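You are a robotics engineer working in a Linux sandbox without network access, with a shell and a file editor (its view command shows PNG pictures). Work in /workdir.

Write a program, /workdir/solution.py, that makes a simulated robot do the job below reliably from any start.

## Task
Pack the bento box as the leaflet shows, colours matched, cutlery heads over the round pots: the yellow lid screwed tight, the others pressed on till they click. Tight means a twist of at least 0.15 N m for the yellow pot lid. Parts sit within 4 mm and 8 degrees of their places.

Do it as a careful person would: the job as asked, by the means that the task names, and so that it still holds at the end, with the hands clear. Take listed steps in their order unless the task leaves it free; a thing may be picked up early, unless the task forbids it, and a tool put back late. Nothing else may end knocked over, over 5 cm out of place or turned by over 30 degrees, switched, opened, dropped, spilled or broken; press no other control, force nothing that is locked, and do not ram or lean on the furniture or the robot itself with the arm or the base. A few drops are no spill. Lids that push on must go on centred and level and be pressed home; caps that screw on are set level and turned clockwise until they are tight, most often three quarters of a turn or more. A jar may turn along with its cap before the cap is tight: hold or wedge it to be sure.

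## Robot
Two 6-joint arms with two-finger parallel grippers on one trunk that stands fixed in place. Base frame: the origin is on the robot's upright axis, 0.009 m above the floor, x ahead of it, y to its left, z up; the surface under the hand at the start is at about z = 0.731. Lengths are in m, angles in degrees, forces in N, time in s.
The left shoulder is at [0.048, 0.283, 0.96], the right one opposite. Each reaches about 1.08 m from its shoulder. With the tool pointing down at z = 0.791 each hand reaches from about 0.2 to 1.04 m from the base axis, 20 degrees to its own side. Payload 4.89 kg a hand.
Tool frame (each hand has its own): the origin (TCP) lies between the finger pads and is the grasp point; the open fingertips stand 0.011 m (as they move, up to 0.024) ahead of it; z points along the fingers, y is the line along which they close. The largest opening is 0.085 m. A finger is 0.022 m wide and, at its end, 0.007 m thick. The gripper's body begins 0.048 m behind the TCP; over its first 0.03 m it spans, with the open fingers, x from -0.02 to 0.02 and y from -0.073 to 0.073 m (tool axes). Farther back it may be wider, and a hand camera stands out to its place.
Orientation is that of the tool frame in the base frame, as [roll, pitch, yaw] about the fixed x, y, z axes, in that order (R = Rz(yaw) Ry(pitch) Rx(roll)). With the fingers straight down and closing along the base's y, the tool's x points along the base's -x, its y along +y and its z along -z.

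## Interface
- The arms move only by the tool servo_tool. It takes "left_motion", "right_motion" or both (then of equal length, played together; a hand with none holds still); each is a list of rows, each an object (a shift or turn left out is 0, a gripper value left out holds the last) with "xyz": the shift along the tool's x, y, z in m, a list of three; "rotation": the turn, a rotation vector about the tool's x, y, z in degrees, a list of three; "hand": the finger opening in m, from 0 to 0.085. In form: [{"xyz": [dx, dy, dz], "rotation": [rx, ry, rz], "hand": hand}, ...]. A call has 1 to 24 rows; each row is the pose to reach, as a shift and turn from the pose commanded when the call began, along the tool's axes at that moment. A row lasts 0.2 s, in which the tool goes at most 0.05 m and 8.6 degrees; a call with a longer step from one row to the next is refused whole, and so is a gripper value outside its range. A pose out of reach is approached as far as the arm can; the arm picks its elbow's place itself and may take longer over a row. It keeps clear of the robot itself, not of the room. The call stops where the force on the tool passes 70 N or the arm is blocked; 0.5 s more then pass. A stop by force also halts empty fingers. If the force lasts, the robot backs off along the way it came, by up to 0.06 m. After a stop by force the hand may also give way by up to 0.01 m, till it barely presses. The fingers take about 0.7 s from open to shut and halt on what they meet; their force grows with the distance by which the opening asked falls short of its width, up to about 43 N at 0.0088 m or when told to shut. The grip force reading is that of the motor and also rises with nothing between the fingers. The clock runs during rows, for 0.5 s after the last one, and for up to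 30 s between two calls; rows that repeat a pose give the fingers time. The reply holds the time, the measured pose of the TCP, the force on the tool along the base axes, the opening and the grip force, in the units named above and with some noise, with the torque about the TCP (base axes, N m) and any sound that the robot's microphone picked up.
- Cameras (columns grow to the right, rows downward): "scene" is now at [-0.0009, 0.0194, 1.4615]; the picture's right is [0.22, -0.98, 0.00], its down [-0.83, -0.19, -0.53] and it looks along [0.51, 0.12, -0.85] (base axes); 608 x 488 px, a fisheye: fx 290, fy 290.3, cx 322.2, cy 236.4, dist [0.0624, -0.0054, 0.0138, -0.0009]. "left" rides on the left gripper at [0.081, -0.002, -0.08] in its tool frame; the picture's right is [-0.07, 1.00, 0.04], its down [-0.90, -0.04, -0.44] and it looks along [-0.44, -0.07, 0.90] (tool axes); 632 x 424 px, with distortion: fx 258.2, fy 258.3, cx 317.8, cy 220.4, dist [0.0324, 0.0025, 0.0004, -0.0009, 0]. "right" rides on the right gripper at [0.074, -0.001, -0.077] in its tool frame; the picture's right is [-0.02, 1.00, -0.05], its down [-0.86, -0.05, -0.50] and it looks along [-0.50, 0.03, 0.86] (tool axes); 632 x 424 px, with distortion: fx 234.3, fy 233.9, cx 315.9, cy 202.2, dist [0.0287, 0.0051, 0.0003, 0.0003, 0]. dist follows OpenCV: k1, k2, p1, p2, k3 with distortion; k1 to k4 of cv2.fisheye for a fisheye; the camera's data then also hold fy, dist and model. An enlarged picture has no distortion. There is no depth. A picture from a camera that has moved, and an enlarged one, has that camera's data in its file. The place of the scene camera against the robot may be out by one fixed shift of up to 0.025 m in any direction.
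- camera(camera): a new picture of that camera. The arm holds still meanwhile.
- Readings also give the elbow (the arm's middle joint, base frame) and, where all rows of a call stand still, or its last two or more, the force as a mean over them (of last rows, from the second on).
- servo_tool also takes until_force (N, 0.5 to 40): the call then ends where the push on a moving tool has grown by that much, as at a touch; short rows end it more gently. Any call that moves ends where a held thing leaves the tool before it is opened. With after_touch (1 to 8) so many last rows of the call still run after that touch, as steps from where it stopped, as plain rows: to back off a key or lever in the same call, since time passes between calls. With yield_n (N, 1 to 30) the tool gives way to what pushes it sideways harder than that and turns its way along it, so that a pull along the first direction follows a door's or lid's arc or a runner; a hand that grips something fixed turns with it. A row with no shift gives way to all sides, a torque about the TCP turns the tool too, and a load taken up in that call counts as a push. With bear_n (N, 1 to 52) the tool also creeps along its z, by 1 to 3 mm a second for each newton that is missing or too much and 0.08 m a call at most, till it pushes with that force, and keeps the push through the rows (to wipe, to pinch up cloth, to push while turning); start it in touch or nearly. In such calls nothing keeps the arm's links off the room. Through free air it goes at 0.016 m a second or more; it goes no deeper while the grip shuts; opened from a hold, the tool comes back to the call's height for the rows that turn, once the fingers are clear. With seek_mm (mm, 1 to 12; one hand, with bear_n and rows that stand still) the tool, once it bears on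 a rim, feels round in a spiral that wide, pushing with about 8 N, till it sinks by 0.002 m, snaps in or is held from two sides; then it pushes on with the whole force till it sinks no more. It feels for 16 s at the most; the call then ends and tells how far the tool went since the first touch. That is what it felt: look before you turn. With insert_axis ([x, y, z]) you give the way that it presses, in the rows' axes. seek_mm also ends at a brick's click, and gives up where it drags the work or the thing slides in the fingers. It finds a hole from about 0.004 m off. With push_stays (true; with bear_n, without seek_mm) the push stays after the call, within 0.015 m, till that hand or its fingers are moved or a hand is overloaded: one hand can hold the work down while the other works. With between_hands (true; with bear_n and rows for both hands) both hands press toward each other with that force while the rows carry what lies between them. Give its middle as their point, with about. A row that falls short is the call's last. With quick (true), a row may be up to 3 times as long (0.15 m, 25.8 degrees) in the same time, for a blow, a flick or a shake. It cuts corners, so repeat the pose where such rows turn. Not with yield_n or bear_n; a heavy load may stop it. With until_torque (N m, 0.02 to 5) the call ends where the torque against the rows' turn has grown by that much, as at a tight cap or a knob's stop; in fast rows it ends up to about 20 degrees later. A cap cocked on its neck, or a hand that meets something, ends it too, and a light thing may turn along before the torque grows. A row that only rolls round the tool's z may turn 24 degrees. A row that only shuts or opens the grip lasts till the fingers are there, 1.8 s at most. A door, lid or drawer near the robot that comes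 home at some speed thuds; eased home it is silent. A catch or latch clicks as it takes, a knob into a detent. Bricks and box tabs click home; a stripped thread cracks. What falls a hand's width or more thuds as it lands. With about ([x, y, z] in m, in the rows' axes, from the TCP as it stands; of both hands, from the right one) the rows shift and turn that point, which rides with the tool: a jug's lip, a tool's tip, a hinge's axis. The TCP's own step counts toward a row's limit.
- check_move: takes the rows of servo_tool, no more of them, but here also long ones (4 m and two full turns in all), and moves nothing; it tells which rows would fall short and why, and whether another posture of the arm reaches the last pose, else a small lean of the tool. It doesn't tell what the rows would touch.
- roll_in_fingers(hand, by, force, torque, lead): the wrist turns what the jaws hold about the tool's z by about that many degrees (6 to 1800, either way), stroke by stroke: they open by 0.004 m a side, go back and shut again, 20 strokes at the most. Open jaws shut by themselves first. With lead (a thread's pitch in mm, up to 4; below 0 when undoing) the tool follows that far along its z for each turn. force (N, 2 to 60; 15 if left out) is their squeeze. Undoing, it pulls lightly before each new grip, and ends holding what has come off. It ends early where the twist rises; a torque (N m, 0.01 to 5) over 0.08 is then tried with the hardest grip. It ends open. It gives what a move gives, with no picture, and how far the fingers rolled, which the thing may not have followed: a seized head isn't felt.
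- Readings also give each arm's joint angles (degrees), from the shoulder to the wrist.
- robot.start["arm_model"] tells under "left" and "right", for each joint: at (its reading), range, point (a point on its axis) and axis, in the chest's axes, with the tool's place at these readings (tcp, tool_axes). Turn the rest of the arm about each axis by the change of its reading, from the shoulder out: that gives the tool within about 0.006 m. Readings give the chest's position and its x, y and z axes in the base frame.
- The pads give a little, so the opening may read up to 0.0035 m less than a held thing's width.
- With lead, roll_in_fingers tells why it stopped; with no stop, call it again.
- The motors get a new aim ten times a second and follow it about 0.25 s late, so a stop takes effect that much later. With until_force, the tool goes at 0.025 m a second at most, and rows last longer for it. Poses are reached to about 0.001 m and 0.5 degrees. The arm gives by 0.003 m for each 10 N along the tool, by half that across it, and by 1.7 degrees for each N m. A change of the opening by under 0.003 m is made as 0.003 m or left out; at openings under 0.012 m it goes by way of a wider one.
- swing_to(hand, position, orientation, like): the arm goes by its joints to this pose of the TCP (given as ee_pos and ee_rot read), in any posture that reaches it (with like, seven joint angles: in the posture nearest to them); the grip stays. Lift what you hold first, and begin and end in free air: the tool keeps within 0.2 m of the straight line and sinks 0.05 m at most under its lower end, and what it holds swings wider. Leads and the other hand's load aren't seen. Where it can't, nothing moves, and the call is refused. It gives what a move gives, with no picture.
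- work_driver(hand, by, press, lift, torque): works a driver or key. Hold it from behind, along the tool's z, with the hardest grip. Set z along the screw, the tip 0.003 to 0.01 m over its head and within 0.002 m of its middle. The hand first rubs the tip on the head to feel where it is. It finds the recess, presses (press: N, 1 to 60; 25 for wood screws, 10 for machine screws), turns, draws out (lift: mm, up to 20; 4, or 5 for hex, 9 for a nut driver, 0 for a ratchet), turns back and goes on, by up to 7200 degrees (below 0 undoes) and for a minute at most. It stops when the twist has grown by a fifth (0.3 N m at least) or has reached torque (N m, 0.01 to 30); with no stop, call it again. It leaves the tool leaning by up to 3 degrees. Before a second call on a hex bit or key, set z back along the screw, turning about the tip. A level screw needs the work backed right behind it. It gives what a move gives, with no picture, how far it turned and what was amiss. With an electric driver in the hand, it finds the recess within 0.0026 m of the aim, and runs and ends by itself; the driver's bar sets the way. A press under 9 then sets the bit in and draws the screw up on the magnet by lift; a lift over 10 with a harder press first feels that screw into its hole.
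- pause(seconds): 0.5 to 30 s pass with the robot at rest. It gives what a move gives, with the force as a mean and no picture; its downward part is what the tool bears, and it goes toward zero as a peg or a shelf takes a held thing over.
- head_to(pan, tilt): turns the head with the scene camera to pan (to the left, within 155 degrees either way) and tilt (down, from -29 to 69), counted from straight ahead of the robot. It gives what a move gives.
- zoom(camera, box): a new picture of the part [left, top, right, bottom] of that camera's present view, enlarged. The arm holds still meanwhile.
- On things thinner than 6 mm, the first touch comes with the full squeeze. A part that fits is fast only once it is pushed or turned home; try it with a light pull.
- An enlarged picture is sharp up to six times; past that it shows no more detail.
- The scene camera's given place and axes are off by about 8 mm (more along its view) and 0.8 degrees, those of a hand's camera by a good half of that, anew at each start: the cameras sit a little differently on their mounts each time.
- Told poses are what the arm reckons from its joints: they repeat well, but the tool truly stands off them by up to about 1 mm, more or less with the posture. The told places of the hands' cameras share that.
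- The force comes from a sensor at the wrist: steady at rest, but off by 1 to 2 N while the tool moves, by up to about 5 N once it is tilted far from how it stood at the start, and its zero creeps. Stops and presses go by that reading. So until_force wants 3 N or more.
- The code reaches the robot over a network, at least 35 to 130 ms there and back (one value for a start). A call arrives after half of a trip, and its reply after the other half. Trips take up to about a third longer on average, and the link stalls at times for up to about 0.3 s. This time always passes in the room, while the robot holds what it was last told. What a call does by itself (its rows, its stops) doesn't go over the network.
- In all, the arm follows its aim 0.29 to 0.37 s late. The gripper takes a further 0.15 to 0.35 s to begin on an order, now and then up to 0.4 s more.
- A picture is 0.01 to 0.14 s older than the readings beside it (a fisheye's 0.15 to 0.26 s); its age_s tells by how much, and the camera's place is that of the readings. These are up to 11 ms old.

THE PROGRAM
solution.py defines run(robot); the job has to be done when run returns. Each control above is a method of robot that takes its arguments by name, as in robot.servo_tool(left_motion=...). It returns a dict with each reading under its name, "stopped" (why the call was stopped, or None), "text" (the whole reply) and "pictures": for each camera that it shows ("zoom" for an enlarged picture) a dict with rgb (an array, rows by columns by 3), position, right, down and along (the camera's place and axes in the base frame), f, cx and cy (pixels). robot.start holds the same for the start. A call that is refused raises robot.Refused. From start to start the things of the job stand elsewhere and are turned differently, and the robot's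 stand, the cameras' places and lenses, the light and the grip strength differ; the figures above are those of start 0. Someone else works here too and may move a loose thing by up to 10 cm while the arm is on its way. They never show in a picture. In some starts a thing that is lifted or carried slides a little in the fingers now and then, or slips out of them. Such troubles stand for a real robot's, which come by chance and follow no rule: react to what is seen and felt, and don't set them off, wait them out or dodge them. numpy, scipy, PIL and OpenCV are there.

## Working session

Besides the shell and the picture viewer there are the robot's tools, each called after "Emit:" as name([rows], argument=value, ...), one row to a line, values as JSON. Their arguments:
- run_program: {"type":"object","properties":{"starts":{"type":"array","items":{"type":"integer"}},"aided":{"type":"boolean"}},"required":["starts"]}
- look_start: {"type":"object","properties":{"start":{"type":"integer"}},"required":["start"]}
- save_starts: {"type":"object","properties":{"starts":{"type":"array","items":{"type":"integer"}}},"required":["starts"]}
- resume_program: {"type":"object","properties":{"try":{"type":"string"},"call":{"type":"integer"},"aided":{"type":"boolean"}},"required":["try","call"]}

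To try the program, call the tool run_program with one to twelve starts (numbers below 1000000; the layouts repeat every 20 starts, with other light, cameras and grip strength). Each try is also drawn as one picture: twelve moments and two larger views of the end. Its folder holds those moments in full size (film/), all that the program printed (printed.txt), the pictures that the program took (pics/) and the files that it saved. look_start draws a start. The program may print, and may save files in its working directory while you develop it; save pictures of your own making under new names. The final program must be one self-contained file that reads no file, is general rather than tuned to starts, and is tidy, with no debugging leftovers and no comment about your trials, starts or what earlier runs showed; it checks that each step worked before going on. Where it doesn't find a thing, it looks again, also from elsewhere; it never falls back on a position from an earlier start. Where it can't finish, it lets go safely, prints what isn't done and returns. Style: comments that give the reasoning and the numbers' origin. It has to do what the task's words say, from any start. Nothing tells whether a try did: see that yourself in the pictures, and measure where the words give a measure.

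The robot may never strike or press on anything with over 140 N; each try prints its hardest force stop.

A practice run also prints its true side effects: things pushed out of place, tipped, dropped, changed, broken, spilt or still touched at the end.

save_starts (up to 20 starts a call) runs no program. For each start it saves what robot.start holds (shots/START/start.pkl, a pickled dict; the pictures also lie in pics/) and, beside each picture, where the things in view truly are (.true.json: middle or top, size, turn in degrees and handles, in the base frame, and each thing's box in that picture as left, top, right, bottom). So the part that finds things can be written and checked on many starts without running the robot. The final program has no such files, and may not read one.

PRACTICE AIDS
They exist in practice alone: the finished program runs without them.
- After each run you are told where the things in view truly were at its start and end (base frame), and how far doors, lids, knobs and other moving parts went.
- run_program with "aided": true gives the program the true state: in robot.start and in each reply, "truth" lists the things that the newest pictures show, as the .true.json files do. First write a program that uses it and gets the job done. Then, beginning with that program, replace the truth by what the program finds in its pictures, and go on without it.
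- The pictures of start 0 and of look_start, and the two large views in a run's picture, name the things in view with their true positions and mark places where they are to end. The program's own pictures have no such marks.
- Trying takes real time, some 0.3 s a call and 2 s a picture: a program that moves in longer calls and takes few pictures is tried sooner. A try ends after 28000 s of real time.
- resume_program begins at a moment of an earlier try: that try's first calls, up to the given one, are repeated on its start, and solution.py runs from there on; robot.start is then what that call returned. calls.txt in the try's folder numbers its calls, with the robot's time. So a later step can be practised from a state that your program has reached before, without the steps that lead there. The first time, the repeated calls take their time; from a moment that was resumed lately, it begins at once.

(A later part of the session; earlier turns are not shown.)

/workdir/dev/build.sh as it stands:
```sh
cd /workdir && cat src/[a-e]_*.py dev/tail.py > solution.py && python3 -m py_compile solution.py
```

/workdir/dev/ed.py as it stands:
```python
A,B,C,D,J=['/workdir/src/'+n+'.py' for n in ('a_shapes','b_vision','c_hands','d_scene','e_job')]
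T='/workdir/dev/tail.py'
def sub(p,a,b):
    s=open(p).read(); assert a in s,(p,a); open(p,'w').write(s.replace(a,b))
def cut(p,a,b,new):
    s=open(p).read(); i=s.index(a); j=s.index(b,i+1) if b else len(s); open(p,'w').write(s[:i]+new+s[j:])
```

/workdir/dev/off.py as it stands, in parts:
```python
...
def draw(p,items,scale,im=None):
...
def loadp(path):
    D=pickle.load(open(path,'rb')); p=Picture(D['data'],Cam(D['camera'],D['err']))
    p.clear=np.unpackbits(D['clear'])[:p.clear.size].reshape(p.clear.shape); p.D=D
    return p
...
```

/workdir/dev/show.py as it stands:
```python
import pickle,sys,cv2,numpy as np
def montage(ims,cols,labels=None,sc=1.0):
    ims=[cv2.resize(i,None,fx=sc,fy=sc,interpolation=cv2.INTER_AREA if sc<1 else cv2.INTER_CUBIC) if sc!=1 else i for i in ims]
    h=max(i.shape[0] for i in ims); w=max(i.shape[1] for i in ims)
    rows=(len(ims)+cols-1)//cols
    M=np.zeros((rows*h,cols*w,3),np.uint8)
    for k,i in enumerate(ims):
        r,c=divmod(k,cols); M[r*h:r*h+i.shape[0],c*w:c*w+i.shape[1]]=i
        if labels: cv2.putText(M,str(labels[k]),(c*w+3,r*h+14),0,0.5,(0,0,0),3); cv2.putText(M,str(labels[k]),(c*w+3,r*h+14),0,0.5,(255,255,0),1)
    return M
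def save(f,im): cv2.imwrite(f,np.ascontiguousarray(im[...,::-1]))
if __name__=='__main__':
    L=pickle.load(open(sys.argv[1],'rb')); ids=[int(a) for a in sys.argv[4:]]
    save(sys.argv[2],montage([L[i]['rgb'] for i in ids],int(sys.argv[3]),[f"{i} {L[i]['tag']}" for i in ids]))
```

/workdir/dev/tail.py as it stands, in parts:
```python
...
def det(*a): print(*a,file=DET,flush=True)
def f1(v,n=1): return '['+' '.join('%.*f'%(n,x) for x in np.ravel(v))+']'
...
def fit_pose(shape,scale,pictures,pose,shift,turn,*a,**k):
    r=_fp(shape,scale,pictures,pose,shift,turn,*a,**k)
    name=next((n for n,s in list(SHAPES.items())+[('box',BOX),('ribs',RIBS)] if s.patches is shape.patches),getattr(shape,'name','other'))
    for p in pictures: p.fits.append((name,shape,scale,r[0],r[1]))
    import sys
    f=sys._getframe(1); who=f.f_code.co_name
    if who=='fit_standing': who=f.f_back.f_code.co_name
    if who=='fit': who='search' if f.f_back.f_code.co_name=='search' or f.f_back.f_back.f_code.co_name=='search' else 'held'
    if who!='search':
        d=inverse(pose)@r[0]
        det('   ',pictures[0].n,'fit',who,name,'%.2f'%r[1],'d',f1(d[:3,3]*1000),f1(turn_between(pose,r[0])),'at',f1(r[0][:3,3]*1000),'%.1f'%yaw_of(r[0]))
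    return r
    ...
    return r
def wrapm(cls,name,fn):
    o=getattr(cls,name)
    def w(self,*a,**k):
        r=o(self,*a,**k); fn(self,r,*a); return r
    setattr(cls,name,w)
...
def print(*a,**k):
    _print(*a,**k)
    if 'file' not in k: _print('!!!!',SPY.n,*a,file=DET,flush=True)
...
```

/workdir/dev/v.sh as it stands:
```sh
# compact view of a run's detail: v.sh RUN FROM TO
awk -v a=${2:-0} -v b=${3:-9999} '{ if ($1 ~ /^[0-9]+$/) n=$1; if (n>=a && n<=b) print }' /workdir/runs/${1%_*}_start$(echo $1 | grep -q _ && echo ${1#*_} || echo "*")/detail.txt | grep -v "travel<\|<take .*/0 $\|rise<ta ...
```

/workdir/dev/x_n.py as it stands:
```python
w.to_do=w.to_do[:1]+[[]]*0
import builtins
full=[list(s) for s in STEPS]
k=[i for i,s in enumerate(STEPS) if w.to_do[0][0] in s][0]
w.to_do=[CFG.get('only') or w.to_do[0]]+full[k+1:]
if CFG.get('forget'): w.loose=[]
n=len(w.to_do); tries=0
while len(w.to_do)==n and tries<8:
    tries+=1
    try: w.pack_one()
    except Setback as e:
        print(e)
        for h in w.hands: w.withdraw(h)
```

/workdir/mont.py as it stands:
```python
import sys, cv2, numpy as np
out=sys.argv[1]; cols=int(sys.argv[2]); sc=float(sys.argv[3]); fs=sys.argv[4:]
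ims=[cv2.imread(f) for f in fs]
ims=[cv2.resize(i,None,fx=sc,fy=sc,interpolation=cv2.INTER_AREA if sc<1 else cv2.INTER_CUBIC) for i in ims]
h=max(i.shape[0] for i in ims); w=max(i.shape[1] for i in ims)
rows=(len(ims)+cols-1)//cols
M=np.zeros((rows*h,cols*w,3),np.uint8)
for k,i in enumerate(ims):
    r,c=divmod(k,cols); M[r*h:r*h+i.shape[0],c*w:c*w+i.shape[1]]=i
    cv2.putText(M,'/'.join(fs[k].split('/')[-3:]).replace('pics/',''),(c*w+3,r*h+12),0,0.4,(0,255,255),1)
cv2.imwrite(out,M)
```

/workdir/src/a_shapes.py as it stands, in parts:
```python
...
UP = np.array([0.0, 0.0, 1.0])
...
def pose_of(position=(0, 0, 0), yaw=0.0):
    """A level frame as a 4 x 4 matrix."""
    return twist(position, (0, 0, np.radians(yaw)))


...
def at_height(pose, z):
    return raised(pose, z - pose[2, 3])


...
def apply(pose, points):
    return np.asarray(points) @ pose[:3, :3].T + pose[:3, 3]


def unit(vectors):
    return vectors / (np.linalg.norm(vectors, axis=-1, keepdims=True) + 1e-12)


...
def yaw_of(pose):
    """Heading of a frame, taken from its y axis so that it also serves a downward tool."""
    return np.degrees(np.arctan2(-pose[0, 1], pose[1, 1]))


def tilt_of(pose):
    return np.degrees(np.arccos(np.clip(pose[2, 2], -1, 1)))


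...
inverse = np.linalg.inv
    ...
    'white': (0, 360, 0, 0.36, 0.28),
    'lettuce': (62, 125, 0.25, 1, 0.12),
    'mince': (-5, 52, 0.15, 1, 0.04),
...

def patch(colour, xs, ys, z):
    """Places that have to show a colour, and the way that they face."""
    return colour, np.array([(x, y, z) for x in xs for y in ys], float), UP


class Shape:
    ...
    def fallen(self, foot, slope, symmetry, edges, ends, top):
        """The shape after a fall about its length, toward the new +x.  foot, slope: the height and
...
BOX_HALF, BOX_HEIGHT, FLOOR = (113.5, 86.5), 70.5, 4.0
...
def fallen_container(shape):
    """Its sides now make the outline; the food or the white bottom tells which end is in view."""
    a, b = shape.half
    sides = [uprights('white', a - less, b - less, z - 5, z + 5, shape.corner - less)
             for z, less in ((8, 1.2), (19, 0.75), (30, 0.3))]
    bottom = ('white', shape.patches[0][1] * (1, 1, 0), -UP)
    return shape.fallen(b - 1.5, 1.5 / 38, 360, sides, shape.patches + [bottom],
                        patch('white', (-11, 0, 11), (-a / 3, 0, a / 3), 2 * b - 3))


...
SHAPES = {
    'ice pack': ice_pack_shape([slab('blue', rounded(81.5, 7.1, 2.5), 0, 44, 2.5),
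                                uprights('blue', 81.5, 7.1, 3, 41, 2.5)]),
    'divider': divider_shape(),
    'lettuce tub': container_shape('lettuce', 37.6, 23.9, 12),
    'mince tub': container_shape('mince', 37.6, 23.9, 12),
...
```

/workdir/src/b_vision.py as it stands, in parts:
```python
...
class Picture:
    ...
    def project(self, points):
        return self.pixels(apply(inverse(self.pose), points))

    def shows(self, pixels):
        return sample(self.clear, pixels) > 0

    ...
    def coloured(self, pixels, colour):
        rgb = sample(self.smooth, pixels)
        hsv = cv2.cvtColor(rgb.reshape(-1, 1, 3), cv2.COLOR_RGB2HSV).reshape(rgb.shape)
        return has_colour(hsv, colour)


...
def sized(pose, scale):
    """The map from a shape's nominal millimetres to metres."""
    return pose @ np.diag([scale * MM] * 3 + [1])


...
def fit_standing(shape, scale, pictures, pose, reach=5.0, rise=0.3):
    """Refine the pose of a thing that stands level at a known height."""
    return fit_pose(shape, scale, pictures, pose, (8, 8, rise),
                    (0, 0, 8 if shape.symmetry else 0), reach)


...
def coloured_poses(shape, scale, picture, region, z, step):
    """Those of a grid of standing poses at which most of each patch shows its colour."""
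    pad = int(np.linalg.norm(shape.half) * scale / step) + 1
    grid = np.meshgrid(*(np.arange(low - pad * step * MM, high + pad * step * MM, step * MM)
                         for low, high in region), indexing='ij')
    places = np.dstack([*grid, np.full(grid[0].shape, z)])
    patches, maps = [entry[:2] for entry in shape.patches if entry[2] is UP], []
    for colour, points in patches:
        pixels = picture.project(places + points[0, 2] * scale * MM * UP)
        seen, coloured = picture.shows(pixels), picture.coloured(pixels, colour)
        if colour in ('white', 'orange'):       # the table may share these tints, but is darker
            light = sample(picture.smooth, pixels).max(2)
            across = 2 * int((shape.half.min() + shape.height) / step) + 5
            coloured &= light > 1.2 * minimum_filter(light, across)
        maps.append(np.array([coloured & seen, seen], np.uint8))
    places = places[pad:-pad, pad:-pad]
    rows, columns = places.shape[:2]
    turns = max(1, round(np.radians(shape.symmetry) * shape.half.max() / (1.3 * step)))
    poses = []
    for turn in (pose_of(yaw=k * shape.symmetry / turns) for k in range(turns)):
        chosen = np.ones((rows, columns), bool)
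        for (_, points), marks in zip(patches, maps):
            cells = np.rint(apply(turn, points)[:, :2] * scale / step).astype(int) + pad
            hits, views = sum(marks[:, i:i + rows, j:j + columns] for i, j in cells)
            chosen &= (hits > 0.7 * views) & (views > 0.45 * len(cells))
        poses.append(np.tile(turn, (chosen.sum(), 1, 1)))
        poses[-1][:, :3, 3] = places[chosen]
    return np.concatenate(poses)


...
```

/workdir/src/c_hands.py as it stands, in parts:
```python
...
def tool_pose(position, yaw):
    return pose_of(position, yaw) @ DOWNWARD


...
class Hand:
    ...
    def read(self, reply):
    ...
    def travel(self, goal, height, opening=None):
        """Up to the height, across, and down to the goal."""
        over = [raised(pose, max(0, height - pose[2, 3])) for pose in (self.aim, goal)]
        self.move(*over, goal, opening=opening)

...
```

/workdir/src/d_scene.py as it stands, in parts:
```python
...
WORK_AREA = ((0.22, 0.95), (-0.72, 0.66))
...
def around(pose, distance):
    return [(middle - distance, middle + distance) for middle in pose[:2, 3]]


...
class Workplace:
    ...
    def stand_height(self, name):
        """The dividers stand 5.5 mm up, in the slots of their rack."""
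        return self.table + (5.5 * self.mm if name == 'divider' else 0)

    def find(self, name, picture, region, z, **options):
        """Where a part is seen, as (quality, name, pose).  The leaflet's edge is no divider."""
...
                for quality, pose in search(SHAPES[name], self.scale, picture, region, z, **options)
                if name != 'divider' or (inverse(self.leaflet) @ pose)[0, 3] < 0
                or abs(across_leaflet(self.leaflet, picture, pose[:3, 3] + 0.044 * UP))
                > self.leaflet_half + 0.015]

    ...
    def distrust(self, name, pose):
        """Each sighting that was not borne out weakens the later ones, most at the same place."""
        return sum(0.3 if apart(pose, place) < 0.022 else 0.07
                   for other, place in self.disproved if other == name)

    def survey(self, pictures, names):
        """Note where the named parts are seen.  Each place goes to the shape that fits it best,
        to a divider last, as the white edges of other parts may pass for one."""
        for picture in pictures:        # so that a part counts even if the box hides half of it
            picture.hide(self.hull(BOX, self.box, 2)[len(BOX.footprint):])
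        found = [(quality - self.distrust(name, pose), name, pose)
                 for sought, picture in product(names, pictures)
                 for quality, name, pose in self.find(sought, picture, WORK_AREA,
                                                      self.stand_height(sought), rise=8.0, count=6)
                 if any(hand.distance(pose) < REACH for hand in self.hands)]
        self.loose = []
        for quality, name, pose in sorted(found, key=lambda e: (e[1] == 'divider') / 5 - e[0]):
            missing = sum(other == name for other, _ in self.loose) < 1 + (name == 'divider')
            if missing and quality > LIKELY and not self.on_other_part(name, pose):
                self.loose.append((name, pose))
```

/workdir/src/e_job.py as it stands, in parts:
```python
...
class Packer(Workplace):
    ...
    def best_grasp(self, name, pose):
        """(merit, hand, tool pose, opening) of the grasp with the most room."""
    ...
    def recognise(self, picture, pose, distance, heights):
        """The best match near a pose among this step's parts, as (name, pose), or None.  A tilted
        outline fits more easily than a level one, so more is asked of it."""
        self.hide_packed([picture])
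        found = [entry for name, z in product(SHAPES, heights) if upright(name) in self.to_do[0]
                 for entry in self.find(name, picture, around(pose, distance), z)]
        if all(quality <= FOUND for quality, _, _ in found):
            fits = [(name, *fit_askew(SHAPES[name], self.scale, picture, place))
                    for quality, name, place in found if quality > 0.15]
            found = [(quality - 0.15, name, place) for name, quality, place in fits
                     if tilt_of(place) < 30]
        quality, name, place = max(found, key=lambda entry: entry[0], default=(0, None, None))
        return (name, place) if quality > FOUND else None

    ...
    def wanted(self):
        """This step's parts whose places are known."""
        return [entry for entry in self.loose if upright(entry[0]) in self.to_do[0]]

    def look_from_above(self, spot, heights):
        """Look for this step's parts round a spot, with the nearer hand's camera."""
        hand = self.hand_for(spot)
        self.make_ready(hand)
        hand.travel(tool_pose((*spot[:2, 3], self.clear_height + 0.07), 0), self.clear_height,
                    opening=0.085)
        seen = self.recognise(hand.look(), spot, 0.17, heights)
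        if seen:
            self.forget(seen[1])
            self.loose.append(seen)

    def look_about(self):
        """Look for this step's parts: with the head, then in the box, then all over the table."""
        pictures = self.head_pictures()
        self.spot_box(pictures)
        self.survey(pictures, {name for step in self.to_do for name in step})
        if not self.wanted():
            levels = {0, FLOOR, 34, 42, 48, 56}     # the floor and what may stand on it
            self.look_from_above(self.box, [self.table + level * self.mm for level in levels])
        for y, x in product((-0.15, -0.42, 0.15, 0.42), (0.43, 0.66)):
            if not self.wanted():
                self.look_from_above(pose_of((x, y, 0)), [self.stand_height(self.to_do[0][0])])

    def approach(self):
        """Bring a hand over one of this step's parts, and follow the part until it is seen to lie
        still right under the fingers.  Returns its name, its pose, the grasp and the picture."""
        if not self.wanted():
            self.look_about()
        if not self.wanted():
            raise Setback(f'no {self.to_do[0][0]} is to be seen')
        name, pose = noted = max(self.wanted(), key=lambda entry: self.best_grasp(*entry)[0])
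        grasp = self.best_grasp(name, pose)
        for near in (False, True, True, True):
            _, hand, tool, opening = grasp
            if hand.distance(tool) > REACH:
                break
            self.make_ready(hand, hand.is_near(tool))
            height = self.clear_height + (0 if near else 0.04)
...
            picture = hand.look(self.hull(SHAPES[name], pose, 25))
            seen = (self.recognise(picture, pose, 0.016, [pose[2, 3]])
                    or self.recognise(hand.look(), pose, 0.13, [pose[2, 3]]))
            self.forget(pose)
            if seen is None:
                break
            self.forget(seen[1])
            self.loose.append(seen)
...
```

Emit:
resume_program(try="032_start68", call=329, aided=true)

```text
start 68: the program ran to its end; ended at 1087 s after 84 calls; force stops 0; side effects: none; picture: runs/043_start68/film.png
truly, at the start (base frame, m): bento box middle [0.706, -0.012, 0.769], turned -85.0 degrees; ice pack middle [0.538, 0.021, 0.754], turned -3.0 degrees; divider middle [0.643, -0.569, 0.759], turned 92.0 degrees; divider middle [0.682, -0.567, 0.759], turned -88.0 degrees; lettuce tub middle [0.483, -0.189, 0.75], turned -19.0 degrees; mince tub middle [0.556, -0.296, 0.75], turned 81.0 degrees; salsa pot middle [0.753, -0.535, 0.75], turned -82.0 degrees; dressing pot middle [0.535, -0.117, 0.75], turned -11.0 degrees; travel fork middle [0.475, 0.049, 0.735], turned 77.0 degrees; travel spoon middle [0.425, 0.326, 0.735], turned 99.0 degrees; cutlery rest middle [0.499, 0.269, 0.738], turned -92.0 degrees; green tub lid middle [0.507, -0.379, 0.736], turned -17.0 degrees; brown tub lid middle [0.503, -0.532, 0.736], turned -93.0 degrees; red pot lid middle [0.712, -0.399,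 0.736], turned -109.0 degrees; yellow pot lid middle [0.721, -0.284, 0.736], turned 34.0 degrees; bento lid middle [0.68, 0.31, 0.749], turned -94.0 degrees
truly, at the end (base frame, m): bento box middle [0.705, -0.001, 0.769], turned -85.0 degrees; ice pack middle [0.706, -0.002, 0.758], turned -85.0 degrees; divider middle [0.699, 0.059, 0.758], turned 95.0 degrees; divider middle [0.712, -0.065, 0.758], turned -85.0 degrees; lettuce tub middle [0.482, -0.19, 0.75], turned -20.0 degrees; mince tub middle [0.556, -0.296, 0.75], turned 81.0 degrees; salsa pot middle [0.753, -0.535, 0.75], turned -82.0 degrees; dressing pot middle [0.531, -0.156, 0.75], turned -13.0 degrees; travel fork middle [0.475, 0.049, 0.735], turned 77.0 degrees; travel spoon middle [0.425, 0.326, 0.735], turned 99.0 degrees; cutlery rest middle [0.499, 0.269, 0.738], turned -92.0 degrees; green tub lid middle [0.507, -0.379, 0.736], turned -17.0 degrees; brown tub lid middle [0.503, -0.532, 0.736], turned -93.0 degrees; red pot lid middle [0.712, -0.399, 0.736], turned -109.0 degrees; yellow pot lid middle [0.721, -0.284, 0.736], turned 34.0 degrees; bento lid middle [0.68, 0.31, 0.749], turned -94.0 degrees
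the dressing pot is not where it was seen
the fallen dressing pot is not where it was seen
the fallen dressing pot is not where it was seen
the dressing pot is not where it was seen
the fallen dressing pot is not where it was seen
the fallen dressing pot is not where it was seen
the fallen dressing pot is not where it was seen
the fallen dressing pot is not where it was seen
left: [['dressing pot'], ['green lid', 'brown lid', 'red lid', 'yellow lid'], ['cutlery rest'], ['spoon', 'fork'], ['box lid']] calls 399 cpu 338
```

```bash
cd /workdir; W=175 sh dev/v.sh 043_68 0 360 | grep -v "fit held\|withdraw" | head -40; echo '{"state":"/workdir/runs/041_start31/state/180.pkl","exec":"/workdir/dev/x_n.py","only":["salsa pot"],"forget":1}' > dev/cfg.json
```

```text
 322 fit fit_askew dressing pot 0.39 d [2.9 1.8 -8.8] [-1.8 -4.3 0.0] at [581.0 -296.3 733.3] -3.7
 322 fit fit_askew dressing pot 0.40 d [2.7 -1.7 -6.7] [-6.7 -3.3 0.0] at [565.6 -299.4 733.1] -0.2
 322 fit fit_askew dressing pot 0.36 d [-3.5 0.9 3.5] [2.7 -0.7 0.0] at [548.1 -293.4 744.9] 2.1
 322 fit fit_askew dressing pot 0.47 d [-7.7 6.0 -7.8] [7.3 10.6 0.0] at [570.8 -277.0 729.1] 1.6
 322 fit fit_askew dressing pot 0.43 d [1.4 3.7 -8.6] [4.0 1.1 0.0] at [564.4 -279.3 728.3] -0.0
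 322 fit fit_askew dressing pot 0.40 d [-4.2 -0.9 5.1] [1.7 -1.0 -0.0] at [547.8 -283.8 745.1] -0.5
 322 fit fit_askew dressing pot 0.42 d [-2.0 -1.6 -12.4] [3.0 0.1 0.0] at [577.5 -268.0 728.7] 4.0
 322 fit fit_askew dressing pot 0.37 d [-0.5 2.5 2.0] [1.9 -1.4 -0.0] at [562.5 -268.5 741.6] 0.0
 322 fit fit_askew dressing pot 0.40 d [-1.4 3.4 4.0] [1.7 -4.0 -0.0] at [550.4 -268.5 746.0] -3.5
 322 fit fit_askew dressing pot 0.42 d [2.0 -1.0 -7.1] [-6.4 -4.0 -0.0] at [576.9 -299.3 735.5] -5.5
 322 fit fit_askew dressing pot 0.41 d [2.4 0.5 -4.4] [-1.5 -3.4 -0.0] at [562.7 -297.3 734.6] -0.0
 322 fit fit_askew dressing pot 0.38 d [-6.1 -2.1 8.6] [4.9 0.4 0.0] at [544.8 -295.3 751.2] 1.4
 322 fit fit_askew dressing pot 0.42 d [-3.4 8.3 -6.0] [11.7 2.7 -0.0] at [571.7 -275.3 732.2] 3.4
 322 fit fit_askew dressing pot 0.33 d [1.9 0.4 -1.9] [-0.7 -2.5 0.0] at [562.2 -283.3 735.0] -0.0
 322 fit fit_askew dressing pot 0.38 d [3.1 1.3 -1.7] [2.7 -3.0 0.0] at [550.0 -282.3 736.4] -0.8
 322 fit fit_askew dressing pot 0.44 d [0.7 0.7 -2.2] [1.7 -2.4 0.0] at [574.1 -269.7 739.4] 3.6
 322 fit fit_askew dressing pot 0.39 d [4.2 2.4 -4.8] [5.4 -2.3 0.0] at [564.5 -267.1 735.2] 0.1
 322 fit fit_askew dressing pot 0.40 d [0.3 4.6 5.4] [3.0 -3.4 0.0] at [550.0 -268.4 747.2] -4.0
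 323 search dressing pot [0.42 0.31 0.27 0.26 0.21 0.11] [647.2 -171.1 729.4] -0.0
 323 search fallen dressing pot [0.40 0.37 0.37 0.30 0.25 0.16] [513.5 -315.9 729.4] -101.8
 323 fit fit_askew dressing pot 0.31 d [3.6 -0.3 4.2] [4.3 -6.8 -0.0] at [657.4 -185.7 744.1] -1.3
 323 fit fit_askew dressing pot 0.41 d [0.8 -2.6 5.4] [2.3 -7.8 0.0] at [643.5 -187.9 743.1] 0.2
 323 fit fit_askew dressing pot 0.33 d [10.6 3.2 1.4] [-1.9 -15.9 0.0] at [640.5 -184.0 736.2] 3.4
 323 fit fit_askew dressing pot 0.36 d [4.3 8.6 -14.1] [3.4 0.5 0.0] at [663.9 -165.8 725.0] 1.0
 323 fit fit_askew dressing pot 0.51 d [8.6 5.6 -7.8] [3.2 -6.3 0.0] at [651.3 -168.8 727.3] 0.2
 323 fit fit_askew dressing pot 0.30 d [12.1 -5.4 3.5] [-4.9 -21.3 -0.0] at [642.5 -179.8 736.7] 0.6
 323 fit fit_askew dressing pot 0.39 d [10.2 -4.8 -7.2] [-4.2 -9.7 -0.0] at [667.3 -164.7 734.3] 1.3
 323 fit fit_askew dressing pot 0.43 d [4.7 -5.6 -1.7] [-3.1 -5.2 -0.0] at [647.4 -166.5 733.7] -0.1
 323 fit fit_askew dressing pot 0.33 d [11.3 5.0 -5.3] [9.0 -8.9 -0.0] at [639.5 -154.9 732.4] -5.5
 323 fit fit_askew dressing pot 0.29 d [3.4 -3.9 8.2] [2.2 -11.8 0.0] at [657.0 -188.5 748.8] -2.1
 323 fit fit_askew dressing pot 0.42 d [1.3 0.1 3.8] [1.9 -8.0 -0.0] at [645.3 -186.4 740.7] 0.1
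 323 fit fit_askew dressing pot 0.30 d [1.4 1.3 -0.7] [-7.7 -4.6 -0.0] at [632.5 -186.5 737.7] 5.4
 323 fit fit_askew dressing pot 0.39 d [7.9 -3.4 -1.6] [-5.8 -10.6 -0.0] at [664.7 -178.4 738.0] -2.3
 323 fit fit_askew dressing pot 0.44 d [6.0 5.4 -5.3] [4.8 -6.6 0.0] at [650.0 -169.6 729.7] 0.3
 323 fit fit_askew dressing pot 0.33 d [9.5 -6.9 4.0] [-8.7 -20.0 -0.0] at [641.5 -181.9 738.0] 1.2
 323 fit fit_askew dressing pot 0.37 d [8.7 -3.9 -7.9] [-3.7 -8.7 0.0] at [667.4 -164.1 733.5] 1.5
 323 fit fit_askew dressing pot 0.48 d [5.2 -6.6 -4.6] [-7.4 -5.6 0.0] at [649.1 -167.1 730.7] -0.4
 323 fit fit_askew dressing pot 0.47 d [12.7 7.4 -14.3] [3.0 18.0 0.0] at [639.5 -150.3 724.6] -4.5
 323 fit fit_askew dressing pot 0.35 d [-0.2 0.7 15.6] [8.4 -3.9 -0.0] at [681.4 -291.8 753.0] 0.0
 323 fit fit_askew dressing pot 0.45 d [1.9 8.2 -10.0] [9.3 7.9 0.0] at [675.7 -292.8 725.1] -0.7
```

```bash
cd /workdir; python3 - <<'E'
exec(open('/workdir/dev/ed.py').read())
sub(T,"    if who!='search':","    if who not in('search','fit_askew'):")
sub(T,"def wrapm(","""_fa=fit_askew
def fit_askew(shape,scale,picture,pose):
    r=_fa(shape,scale,picture,pose)
    if r[0]>0.55: det('   ',picture.n,'askew',next(n for n,s in SHAPES.items() if s is shape),'%.2f'%r[0],f1(r[1][:3,3]*1000),'tilt %.0f'%tilt_of(r[1]))
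    return r
def wrapm(""")
E
W=150 sh dev/v.sh 043_68 0 400 | grep -v "fit held\|withdraw\|fit_askew" | head -30
```

```text
 323 search dressing pot [0.42 0.31 0.27 0.26 0.21 0.11] [647.2 -171.1 729.4] -0.0
 323 search fallen dressing pot [0.40 0.37 0.37 0.30 0.25 0.16] [513.5 -315.9 729.4] -101.8
!!!! 323 the dressing pot is not where it was seen
 329 search dressing pot [0.48 0.47 0.44 0.37 0.33 0.21] [708.1 -164.6 765.9] -0.0
 329 search dressing pot [0.41 0.39 0.37 0.12 0.12 0.10] [819.2 -176.3 733.7] -0.0
 329 search dressing pot [0.42 0.40 0.35 0.34 0.33 0.20] [704.8 -158.5 774.3] -0.0
 329 search dressing pot [0.37 0.33 0.31 0.28 0.28 0.25] [761.6 154.3 780.7] -0.0
 329 search fallen dressing pot [0.32 0.31 0.29 0.27 0.24 0.23] [694.9 31.0 729.4] -87.4
 329 search fallen dressing pot [0.35 0.34 0.34 0.32 0.31 0.24] [600.9 -111.3 765.8] 96.8
 329 search fallen dressing pot [0.31 0.30 0.29 0.29 0.27 0.25] [865.5 58.1 733.7] 94.8
 329 search fallen dressing pot [0.42 0.38 0.38 0.37 0.35 0.30] [826.7 80.2 774.5] 94.1
 329 search fallen dressing pot [0.43 0.43 0.39 0.36 0.34 0.00] [820.1 80.2 780.9] -84.4
 329 search fallen dressing pot [0.42 0.42 0.41 0.38 0.36 0.00] [813.5 71.1 789.5] 94.3
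 331 search dressing pot [0.30 0.30 0.29 0.26 0.20 0.17] [547.2 -314.7 729.4] -0.0
 331 search fallen dressing pot [0.80 0.80 0.80 0.66 0.31 0.27] [530.6 -157.0 729.4] -103.4
 334 search dressing pot [0.31 0.26 0.25 0.20 0.18 0.09] [620.1 -176.5 729.3] -0.0
 334 search fallen dressing pot [0.39 0.35 0.25 0.18 0.14 0.00] [529.1 -145.7 729.4] 174.3
!!!! 334 the fallen dressing pot is not where it was seen
 340 search dressing pot [0.46 0.38 0.38 0.38 0.26 0.23] [691.3 -165.7 765.8] -0.0
 340 search dressing pot [0.45 0.45 0.44 0.40 0.12 0.11] [819.3 -176.8 733.7] -0.0
 340 search dressing pot [0.41 0.35 0.34 0.28 0.25 0.23] [675.6 -162.4 774.5] -0.0
 340 search dressing pot [0.32 0.32 0.32 0.28 0.27 0.24] [712.2 -154.0 781.0] -0.0
 340 search dressing pot [0.39 0.35 0.35 0.30 0.29 0.17] [707.3 -149.6 789.3] -0.0
 340 search fallen dressing pot [0.33 0.31 0.29 0.26 0.25 0.24] [699.2 32.8 729.4] 82.0
 340 search fallen dressing pot [0.40 0.39 0.36 0.36 0.28 0.25] [834.6 75.9 765.9] -84.1
 340 search fallen dressing pot [0.42 0.37 0.35 0.30 0.29 0.28] [876.0 -50.5 733.8] 95.2
 340 search fallen dressing pot [0.37 0.36 0.35 0.34 0.30 0.09] [827.0 74.0 774.5] -84.2
 340 search fallen dressing pot [0.40 0.39 0.38 0.37 0.33 0.32] [821.0 72.2 780.9] -84.0
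 340 search fallen dressing pot [0.45 0.44 0.42 0.40 0.38 0.37] [605.1 -98.2 789.4] -87.0
 342 search dressing pot [0.36 0.34 0.30 0.30 0.28 0.18] [539.6 -191.0 729.3] -0.0
```

```bash
cd /workdir; python3 mont.py /tmp/m2.png 3 0.62 runs/043_start68/dbg/329.jpg runs/043_start68/dbg/331.jpg runs/043_start68/dbg/333.jpg
```

```text
(no output)
```

View /tmp/m2.png

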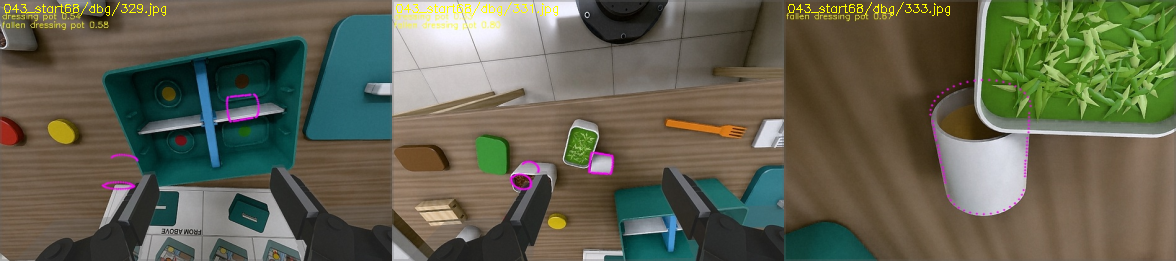

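```bash
cd /workdir; python3 - <<'E'
exec(open('/workdir/dev/ed.py').read())
cut(A,"    bottom = ('white', shape.patches","                        patch('white', (-11","""    ends = [patch(shape.patches[0][0], (-a / 3, 0, a / 3), (b / 2,), 38),
            patch('white', (-a / 3, 0, a / 3), (b / 2,), 0, -UP)]
    return shape.fallen(b - 1.5, 1.5 / 38, 360, sides, ends,
""")
sub(A,"def patch(colour, xs, ys, z):","def patch(colour, xs, ys, z, facing=UP):")
sub(A,"for y in ys], float), UP","for y in ys], float), facing")
sub(B,"if entry[2] is UP]","if entry[2][2] == 1]")
sub(J,"hand.travel(at_height(tool, height), height, opening=0.085)","hand.travel(tool_pose((*tool[:2, 3], height), yaw_of(tool)), height, opening=0.085)")
sub(J,"""        found = [entry for name, z in product(SHAPES, heights) if upright(name) in self.to_do[0]
                 for entry in self.find(name, picture, around(pose, distance), z)]
""","""        found = [(quality - self.distrust(name, place) / 4, name, place)
                 for name, z in product(SHAPES, heights) if upright(name) in self.to_do[0]
                 for quality, place in self.find(name, picture, around(pose, distance), z)]
""")
sub(D,"as (quality, name, pose).","as (quality, pose).")
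sub(D,"return [(quality, name, at_height(pose, z))","return [(quality, at_height(pose, z))")
sub(D,"""                 for sought, picture in product(names, pictures)
                 for quality, name, pose in self.find(sought, picture, WORK_AREA,
                                                      self.stand_height(sought), rise=8.0, count=6)
""","""                 for name, picture in product(names, pictures)
                 for quality, pose in self.find(name, picture, WORK_AREA, self.stand_height(name),
                                                rise=8.0, count=6)
""")
sub(J,"    def look_from_above(self, spot, heights):","    def look_from_above(self, spot, distance, heights):")
sub(J,"spot, 0.17, heights)","spot, distance, heights)")
sub(J,"""            levels = {0, FLOOR, 34, 42, 48, 56}     # the floor and what may stand on it
            self.look_from_above(self.box, [self.table + level * self.mm for level in levels])""","""            levels = np.array((FLOOR, 34, 42, 48, 56))      # the floor and what may stand on it
            self.look_from_above(self.box, 0.1, self.table + levels * self.mm)""")
sub(J,"pose_of((x, y, 0)), [self.stand_height","pose_of((x, y, 0)), 0.17,\n                                     [self.stand_height")
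E
sh dev/build.sh; echo '{"state":"/workdir/runs/032_start68/state/315.pkl","exec":"/workdir/dev/x_n.py","only":["dressing pot"]}' > dev/cfg.json
```

```text
(no output)
```

Emit:
resume_program(try="032_start68", call=329)

```text
start 68: the program ran to its end; ended at 1159 s after 140 calls; force stops 0; side effects: none; picture: runs/044_start68/film.png
truly, at the start (base frame, m): bento box middle [0.706, -0.012, 0.769], turned -85.0 degrees; ice pack middle [0.538, 0.021, 0.754], turned -3.0 degrees; divider middle [0.643, -0.569, 0.759], turned 92.0 degrees; divider middle [0.682, -0.567, 0.759], turned -88.0 degrees; lettuce tub middle [0.483, -0.189, 0.75], turned -19.0 degrees; mince tub middle [0.556, -0.296, 0.75], turned 81.0 degrees; salsa pot middle [0.753, -0.535, 0.75], turned -82.0 degrees; dressing pot middle [0.535, -0.117, 0.75], turned -11.0 degrees; travel fork middle [0.475, 0.049, 0.735], turned 77.0 degrees; travel spoon middle [0.425, 0.326, 0.735], turned 99.0 degrees; cutlery rest middle [0.499, 0.269, 0.738], turned -92.0 degrees; green tub lid middle [0.507, -0.379, 0.736], turned -17.0 degrees; brown tub lid middle [0.503, -0.532, 0.736], turned -93.0 degrees; red pot lid middle [0.712, -0.399, 0.736], turned -109.0 degrees; yellow pot lid middle [0.721, -0.284, 0.736], turned 34.0 degrees; bento lid middle [0.68, 0.31, 0.749], turned -94.0 degrees
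truly, at the end (base frame, m): bento box middle [0.705, -0.001, 0.769], turned -85.0 degrees; ice pack middle [0.706, -0.002, 0.758], turned -85.0 degrees; divider middle [0.699, 0.059, 0.758], turned 95.0 degrees; divider middle [0.712, -0.065, 0.758], turned -85.0 degrees; lettuce tub middle [0.482, -0.19, 0.75], turned -20.0 degrees; mince tub middle [0.556, -0.296, 0.75], turned 81.0 degrees; salsa pot middle [0.753, -0.535, 0.75], turned -82.0 degrees; dressing pot middle [0.531, -0.156, 0.75], turned -13.0 degrees; travel fork middle [0.475, 0.049, 0.735], turned 77.0 degrees; travel spoon middle [0.425, 0.326, 0.735], turned 99.0 degrees; cutlery rest middle [0.499, 0.269, 0.738], turned -92.0 degrees; green tub lid middle [0.507, -0.379, 0.736], turned -17.0 degrees; brown tub lid middle [0.503, -0.532, 0.736], turned -93.0 degrees; red pot lid middle [0.712, -0.399, 0.736], turned -109.0 degrees; yellow pot lid middle [0.721, -0.284, 0.736], turned 34.0 degrees; bento lid middle [0.68, 0.31, 0.749], turned -94.0 degrees
the dressing pot is not where it was seen
the dressing pot is not where it was seen
the fallen dressing pot is no longer where it was seen
the fallen dressing pot is no longer where it was seen
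the fallen dressing pot is not where it was seen
the fallen dressing pot is not where it was seen
the fallen dressing pot is not where it was seen
the fallen dressing pot is not where it was seen
left: [['dressing pot'], ['green lid', 'brown lid', 'red lid', 'yellow lid'], ['cutlery rest'], ['spoon', 'fork'], ['box lid']] calls 455 cpu 320
```

```bash
cd /workdir; W=175 sh dev/v.sh 044_68 0 345 | grep -v "fit held\|withdraw" | head -30; echo '{"state":"/workdir/runs/041_start31/state/180.pkl","exec":"/workdir/dev/x_n.py","only":["salsa pot"],"forget":1}' > dev/cfg.json
```

```text
 318 askew fallen dressing pot 0.69 [537.3 -159.3 731.1] tilt 22
 318 askew fallen dressing pot 0.70 [529.8 -157.7 730.0] tilt 5
 318 askew fallen dressing pot 0.66 [530.1 -157.7 729.9] tilt 5
 320 search fallen dressing pot [0.72 0.70 0.68 0.31 0.00 0.00] [531.4 -154.5 730.2] -102.7
 323 search fallen dressing pot [0.32 0.29 0.26 0.24 0.18 0.00] [530.6 -146.8 730.0] -7.6
 323 askew fallen dressing pot 0.69 [526.1 -168.8 738.3] tilt 22
 326 search fallen dressing pot [0.65 0.64 0.64 0.33 0.00 0.00] [532.1 -150.4 737.9] -102.7
!!!! 326 the dressing pot is not where it was seen
 335 search fallen dressing pot [0.50 0.48 0.35 0.21 0.21 0.20] [530.3 -157.3 729.5] -103.2
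 335 askew fallen dressing pot 0.82 [522.6 -168.2 739.3] tilt 27
 337 search fallen dressing pot [0.65 0.65 0.64 0.39 0.00 0.00] [532.7 -149.9 738.8] -102.7
 340 search fallen dressing pot [0.44 0.40 0.27 0.23 0.14 0.00] [528.6 -163.4 739.2] 81.5
 340 askew fallen dressing pot 0.70 [529.7 -170.4 739.4] tilt 26
 340 askew fallen dressing pot 0.74 [531.9 -170.0 738.7] tilt 29
 340 askew fallen dressing pot 0.62 [528.2 -155.5 735.8] tilt 12
 343 search fallen dressing pot [0.67 0.65 0.65 0.38 0.00 0.00] [531.9 -149.9 738.3] -102.7
!!!! 343 the dressing pot is not where it was seen
```

```bash
cd /workdir; cat > dev/fall2.py <<'E'
exec(open('/workdir/dev/off.py').read())
import os
sc=1.0723; T=pose_of((0.5306,-0.1568,0.7294),-103); S=SHAPES['fallen dressing pot']; ims=[]
for n in range(316,400):
    f=f'/workdir/runs/044_start68/dbg/{n:03d}.pkl'
    if not os.path.exists(f): continue
    p=loadp(f); px=p.project(T[None,:3,3]+(0,0,0.02))
    if p.camera.name=='scene' or not p.shows(px)[0]: continue
    po,su=fit_standing(S,sc,[p],T); eye=apply(inverse(sized(po,sc)),p.pose[:3,3])
    print(n,'%.2f'%su,f1(1000*(po-T)[:3,3]),[(c,'%.2f'%(unit(eye-pt[0])@fc),'%.1f'%p.coloured(p.project(apply(sized(po,sc),pt)),c).mean()) for c,pt,fc in S.patches])
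    im=draw(p,[(S,po)],sc)
    for c,pt,fc in S.patches[:2]:
        for u,v in p.project(apply(sized(po,sc),pt)): cv2.circle(im,(int(u),int(v)),2,(0,255,255),-1)
    u,v=px[0].astype(int); R=int(p.f*0.05/np.linalg.norm(p.pose[:3,3]-T[:3,3]))
    ims.append(cv2.resize(cv2.copyMakeBorder(im,R,R,R,R,0)[v:v+2*R,u:u+2*R],(200,200)))
    if len(ims)==12: break
while len(ims)%6: ims.append(ims[0]*0)
cv2.imwrite('/tmp/m3.png',np.vstack([np.hstack(ims[k:k+6]) for k in range(0,len(ims),6)])[...,::-1])
E
python3 dev/fall2.py; W=150 sh dev/v.sh 044_68 343 400 | grep "approach\|take"
```

```text
318 0.72 [0.0 1.0 -0.1] [('white', '0.94', '1.0'), ('dressing', '-0.14', '0.0'), ('white', '-0.05', '1.0')]
320 0.61 [0.1 0.8 -0.2] [('white', '0.89', '1.0'), ('dressing', '-0.53', '0.0'), ('white', '0.35', '1.0')]
323 0.70 [-0.3 -0.6 0.2] [('white', '0.84', '1.0'), ('dressing', '0.42', '0.3'), ('white', '-0.58', '1.0')]
326 0.64 [0.6 0.5 -0.2] [('white', '0.90', '1.0'), ('dressing', '-0.51', '0.0'), ('white', '0.33', '1.0')]
335 0.73 [-0.3 -0.5 0.1] [('white', '0.81', '1.0'), ('dressing', '0.51', '0.7'), ('white', '-0.63', '1.0')]
337 0.65 [0.9 0.6 -0.1] [('white', '0.90', '1.0'), ('dressing', '-0.51', '0.0'), ('white', '0.33', '1.0')]
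340 0.68 [-0.4 -0.6 0.2] [('white', '0.86', '1.0'), ('dressing', '0.39', '0.3'), ('white', '-0.56', '1.0')]
343 0.64 [-0.1 0.8 -0.1] [('white', '0.90', '1.0'), ('dressing', '-0.52', '0.0'), ('white', '0.34', '1.0')]
353 0.81 [0.4 -0.2 0.0] [('white', '0.79', '1.0'), ('dressing', '0.09', '0.0'), ('white', '-0.22', '1.0')]
355 0.71 [-0.2 -0.5 0.1] [('white', '0.89', '1.0'), ('dressing', '0.36', '0.3'), ('white', '-0.51', '1.0')]
358 0.66 [-0.3 0.7 -0.1] [('white', '0.90', '1.0'), ('dressing', '-0.52', '0.0'), ('white', '0.35', '1.0')]
362 0.34 [2.8 2.5 0.2] [('white', '0.31', '1.0'), ('dressing', '0.90', '0.0'), ('white', '-0.94', '1.0')]
== approach fallen dressing pot [531.2 -155.1 729.4] -102.7 merit 8.2 room 58.8
 362 fit take fallen dressing pot 0.34 d [-1.7 1.9 0.0] [0.0 0.0 -6.7] at [533.4 -153.9 729.4] -109.4
== approach fallen dressing pot [531.3 -155.0 729.4] -102.7 merit 8.2 room 59.4
 382 fit take fallen dressing pot 0.30 d [-1.3 2.2 0.0] [0.0 0.0 -7.0] at [533.7 -154.3 729.4] -109.7
```

View /tmp/m3.png

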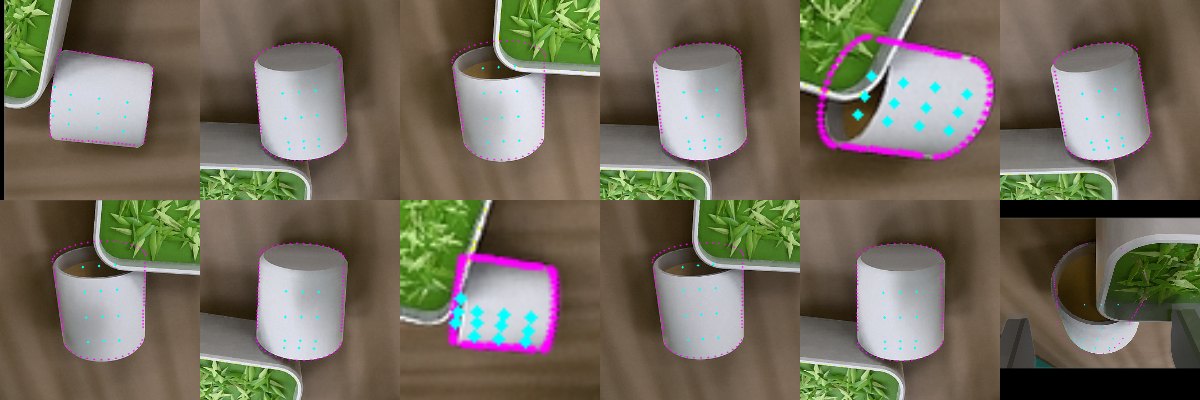

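```bash
cd /workdir; python3 - <<'E'
exec(open('/workdir/dev/ed.py').read())
sub(A,"patch(shape.patches[0][0], (-a / 3","patch('any food', (-a / 3")
sub(A,"patch('white', (-a / 3, 0, a / 3), (b / 2,), 0, -UP)","patch('shaded white', (-a / 3, 0, a / 3), (b / 2,), 0, -UP)")
sub(A,"""    'lettuce': (62""","""    'shaded white': (0, 360, 0, 0.36, 0),
    'any food': (0, 360, 0.33, 1, 0),
    'lettuce': (62""")
sub(J,"in found if quality > 0.15]","in found if quality > 0.15 and 'fallen' not in name]")
sub(J,"""        name, pose = noted = max(self.wanted(), key=lambda entry: self.best_grasp(*entry)[0])
""","""        name, pose = noted = max(self.wanted(), key=lambda entry: (
            'fallen' not in entry[0], self.best_grasp(*entry)[0]))      # each part taken makes room
""")
E
sh dev/build.sh; echo '{"state":"/workdir/runs/032_start68/state/411.pkl","exec":"/workdir/dev/x_n.py"}' > dev/cfg.json; python3 dev/fall2.py | cut -c1-140
```

```text
318 0.72 [0.0 1.0 -0.1] [('white', '0.94', '1.0'), ('any food', '-0.14', '0.0'), ('shaded white', '-0.05', '1.0')]
320 0.61 [0.1 0.8 -0.2] [('white', '0.89', '1.0'), ('any food', '-0.53', '0.0'), ('shaded white', '0.35', '1.0')]
323 0.70 [-0.3 -0.6 0.2] [('white', '0.84', '1.0'), ('any food', '0.42', '0.7'), ('shaded white', '-0.58', '1.0')]
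326 0.64 [0.6 0.5 -0.2] [('white', '0.90', '1.0'), ('any food', '-0.51', '0.0'), ('shaded white', '0.33', '1.0')]
335 0.73 [-0.3 -0.5 0.1] [('white', '0.81', '1.0'), ('any food', '0.51', '0.3'), ('shaded white', '-0.63', '1.0')]
337 0.65 [0.9 0.6 -0.1] [('white', '0.90', '1.0'), ('any food', '-0.51', '0.0'), ('shaded white', '0.33', '1.0')]
340 0.68 [-0.4 -0.6 0.2] [('white', '0.86', '1.0'), ('any food', '0.39', '0.7'), ('shaded white', '-0.56', '1.0')]
343 0.64 [-0.1 0.8 -0.1] [('white', '0.90', '1.0'), ('any food', '-0.52', '0.0'), ('shaded white', '0.34', '1.0')]
353 0.81 [0.4 -0.2 0.0] [('white', '0.79', '1.0'), ('any food', '0.09', '0.0'), ('shaded white', '-0.22', '1.0')]
355 0.71 [-0.2 -0.5 0.1] [('white', '0.89', '1.0'), ('any food', '0.36', '0.7'), ('shaded white', '-0.51', '1.0')]
358 0.66 [-0.3 0.7 -0.1] [('white', '0.90', '1.0'), ('any food', '-0.52', '0.0'), ('shaded white', '0.35', '1.0')]
362 0.34 [2.8 2.5 0.2] [('white', '0.31', '1.0'), ('any food', '0.90', '0.3'), ('shaded white', '-0.94', '1.0')]
```

Emit:
resume_program(try="032_start68", call=411)

```text
start 68: the program ran to its end; ended at 915 s after 54 calls; force stops 0; side effects: none; picture: runs/045_start68/film.png
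truly, at the start (base frame, m): bento box middle [0.706, -0.012, 0.769], turned -85.0 degrees; ice pack middle [0.538, 0.021, 0.754], turned -3.0 degrees; divider middle [0.643, -0.569, 0.759], turned 92.0 degrees; divider middle [0.682, -0.567, 0.759], turned -88.0 degrees; lettuce tub middle [0.483, -0.189, 0.75], turned -19.0 degrees; mince tub middle [0.556, -0.296, 0.75], turned 81.0 degrees; salsa pot middle [0.753, -0.535, 0.75], turned -82.0 degrees; dressing pot middle [0.535, -0.117, 0.75], turned -11.0 degrees; travel fork middle [0.475, 0.049, 0.735], turned 77.0 degrees; travel spoon middle [0.425, 0.326, 0.735], turned 99.0 degrees; cutlery rest middle [0.499, 0.269, 0.738], turned -92.0 degrees; green tub lid middle [0.507, -0.379, 0.736], turned -17.0 degrees; brown tub lid middle [0.503, -0.532, 0.736], turned -93.0 degrees; red pot lid middle [0.712, -0.399, 0.736], turned -109.0 degrees; yellow pot lid middle [0.721, -0.284, 0.736], turned 34.0 degrees; bento lid middle [0.68, 0.31, 0.749], turned -94.0 degrees
truly, at the end (base frame, m): bento box middle [0.705, -0.001, 0.769], turned -85.0 degrees; ice pack middle [0.706, -0.002, 0.758], turned -85.0 degrees; divider middle [0.7, 0.059, 0.758], turned 95.0 degrees; divider middle [0.712, -0.065, 0.758], turned -85.0 degrees; lettuce tub middle [0.746, 0.066, 0.755], turned -85.0 degrees; mince tub middle [0.574, -0.276, 0.75], turned 41.0 degrees; salsa pot middle [0.757, -0.061, 0.755], turned -72.0 degrees; dressing pot middle [0.666, -0.068, 0.755], turned 159.0 degrees; travel fork middle [0.475, 0.049, 0.735], turned 77.0 degrees; travel spoon middle [0.425, 0.326, 0.735], turned 99.0 degrees; cutlery rest middle [0.499, 0.269, 0.738], turned -92.0 degrees; green tub lid middle [0.507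, -0.379, 0.736], turned -17.0 degrees; brown tub lid middle [0.503, -0.532, 0.736], turned -93.0 degrees; red pot lid middle [0.712, -0.399, 0.736], turned -109.0 degrees; yellow pot lid middle [0.721, -0.284, 0.736], turned 34.0 degrees; bento lid middle [0.68, 0.31, 0.749], turned -94.0 degrees
left: [['green lid', 'brown lid', 'red lid', 'yellow lid'], ['cutlery rest'], ['spoon', 'fork'], ['box lid']] calls 465 cpu 41
```

```bash
cd /workdir; W=175 sh dev/v.sh 045_68 0 440 | grep -v "fit held\|withdraw" | head -24; echo '{"state":"/workdir/runs/041_start31/state/276.pkl","exec":"/workdir/dev/x_n.py"}' > dev/cfg.json
```

```text
 419 search dressing pot [0.36 0.36 0.25 0.24 0.20 0.19] [558.2 -281.5 729.3] -0.0
 419 search fallen dressing pot [0.74 0.73 0.73 0.43 0.00 0.00] [530.6 -157.2 729.5] -102.8
 421 search fallen dressing pot [0.75 0.75 0.72 0.30 0.00 0.00] [531.1 -155.0 729.6] -102.7
== approach fallen dressing pot [531.1 -155.0 729.4] -102.7 merit 8.2 room 60.0
 424 fit take fallen dressing pot 0.57 d [-1.5 0.0 0.0] [0.0 0.0 0.2] at [531.5 -153.5 729.4] -102.5
 421 fit take fallen dressing pot 0.55 d [2.3 -0.0 1.8] [0.0 0.0 -0.1] at [530.9 -155.8 731.2] -102.6
426 r fingers<grips<take 2 p [528.4 -166.7 758.3] [179.8 30.0 -103.0] F [-1.5 0.2 0.9] T [-0.04 -0.26 -0.06] w 39.6/40 
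427 r move<rise<lift 5 p [528.3 -166.4 778.0] [179.8 30.0 -103.0] F [-1.3 0.0 -1.0] T [0.01 -0.23 -0.07] w 39.6/39 
428 r move<lift 7 p [528.3 -166.3 847.7] [179.8 30.0 -103.0] F [-1.1 0.1 -1.0] T [-0.01 -0.21 -0.06] w 39.6/39 
== free [540.0 -140.0 729.4] 171
429 r fingers<grips<set_aside 2 p [528.3 -166.3 847.6] [179.8 30.0 -103.0] F [-1.0 0.2 -1.0] T [-0.02 -0.20 -0.05] w 39.6/39 
432 r move<put_down<set_aside 2 p [538.5 -148.4 851.4] [-179.6 -57.7 80.6] F [-1.6 0.8 0.0] T [-0.13 -0.24 -0.11] w 39.6/39 
433 r feel<lower<put_down 20 p [538.9 -148.5 774.9] [-179.6 -57.7 80.6] F [-1.4 0.9 0.3] T [-0.16 -0.23 -0.11] w 39.6/39 
434 r feel<set_down<lower 12 p [538.7 -148.9 762.2] [-179.6 -57.7 80.7] F [-1.4 1.0 1.4] T [-0.08 -0.29 -0.11] w 39.6/38 stopped in row 12 
== lower fallen dressing pot True off [-1.2 -0.0 0.8] [0.1 -0.0 -0.2]
435 r fingers<let_go<set_aside 2 p [538.7 -149.0 762.2] [-179.6 -57.7 80.7] F [-1.7 0.5 0.7] T [-0.12 -0.28 -0.10] w 43.2/0 
==== state 437 left [['dressing pot']] cpu 41
 440 search dressing pot [0.96 0.96 0.96 0.06 0.06 0.05] [539.7 -140.9 728.9] -0.0
```

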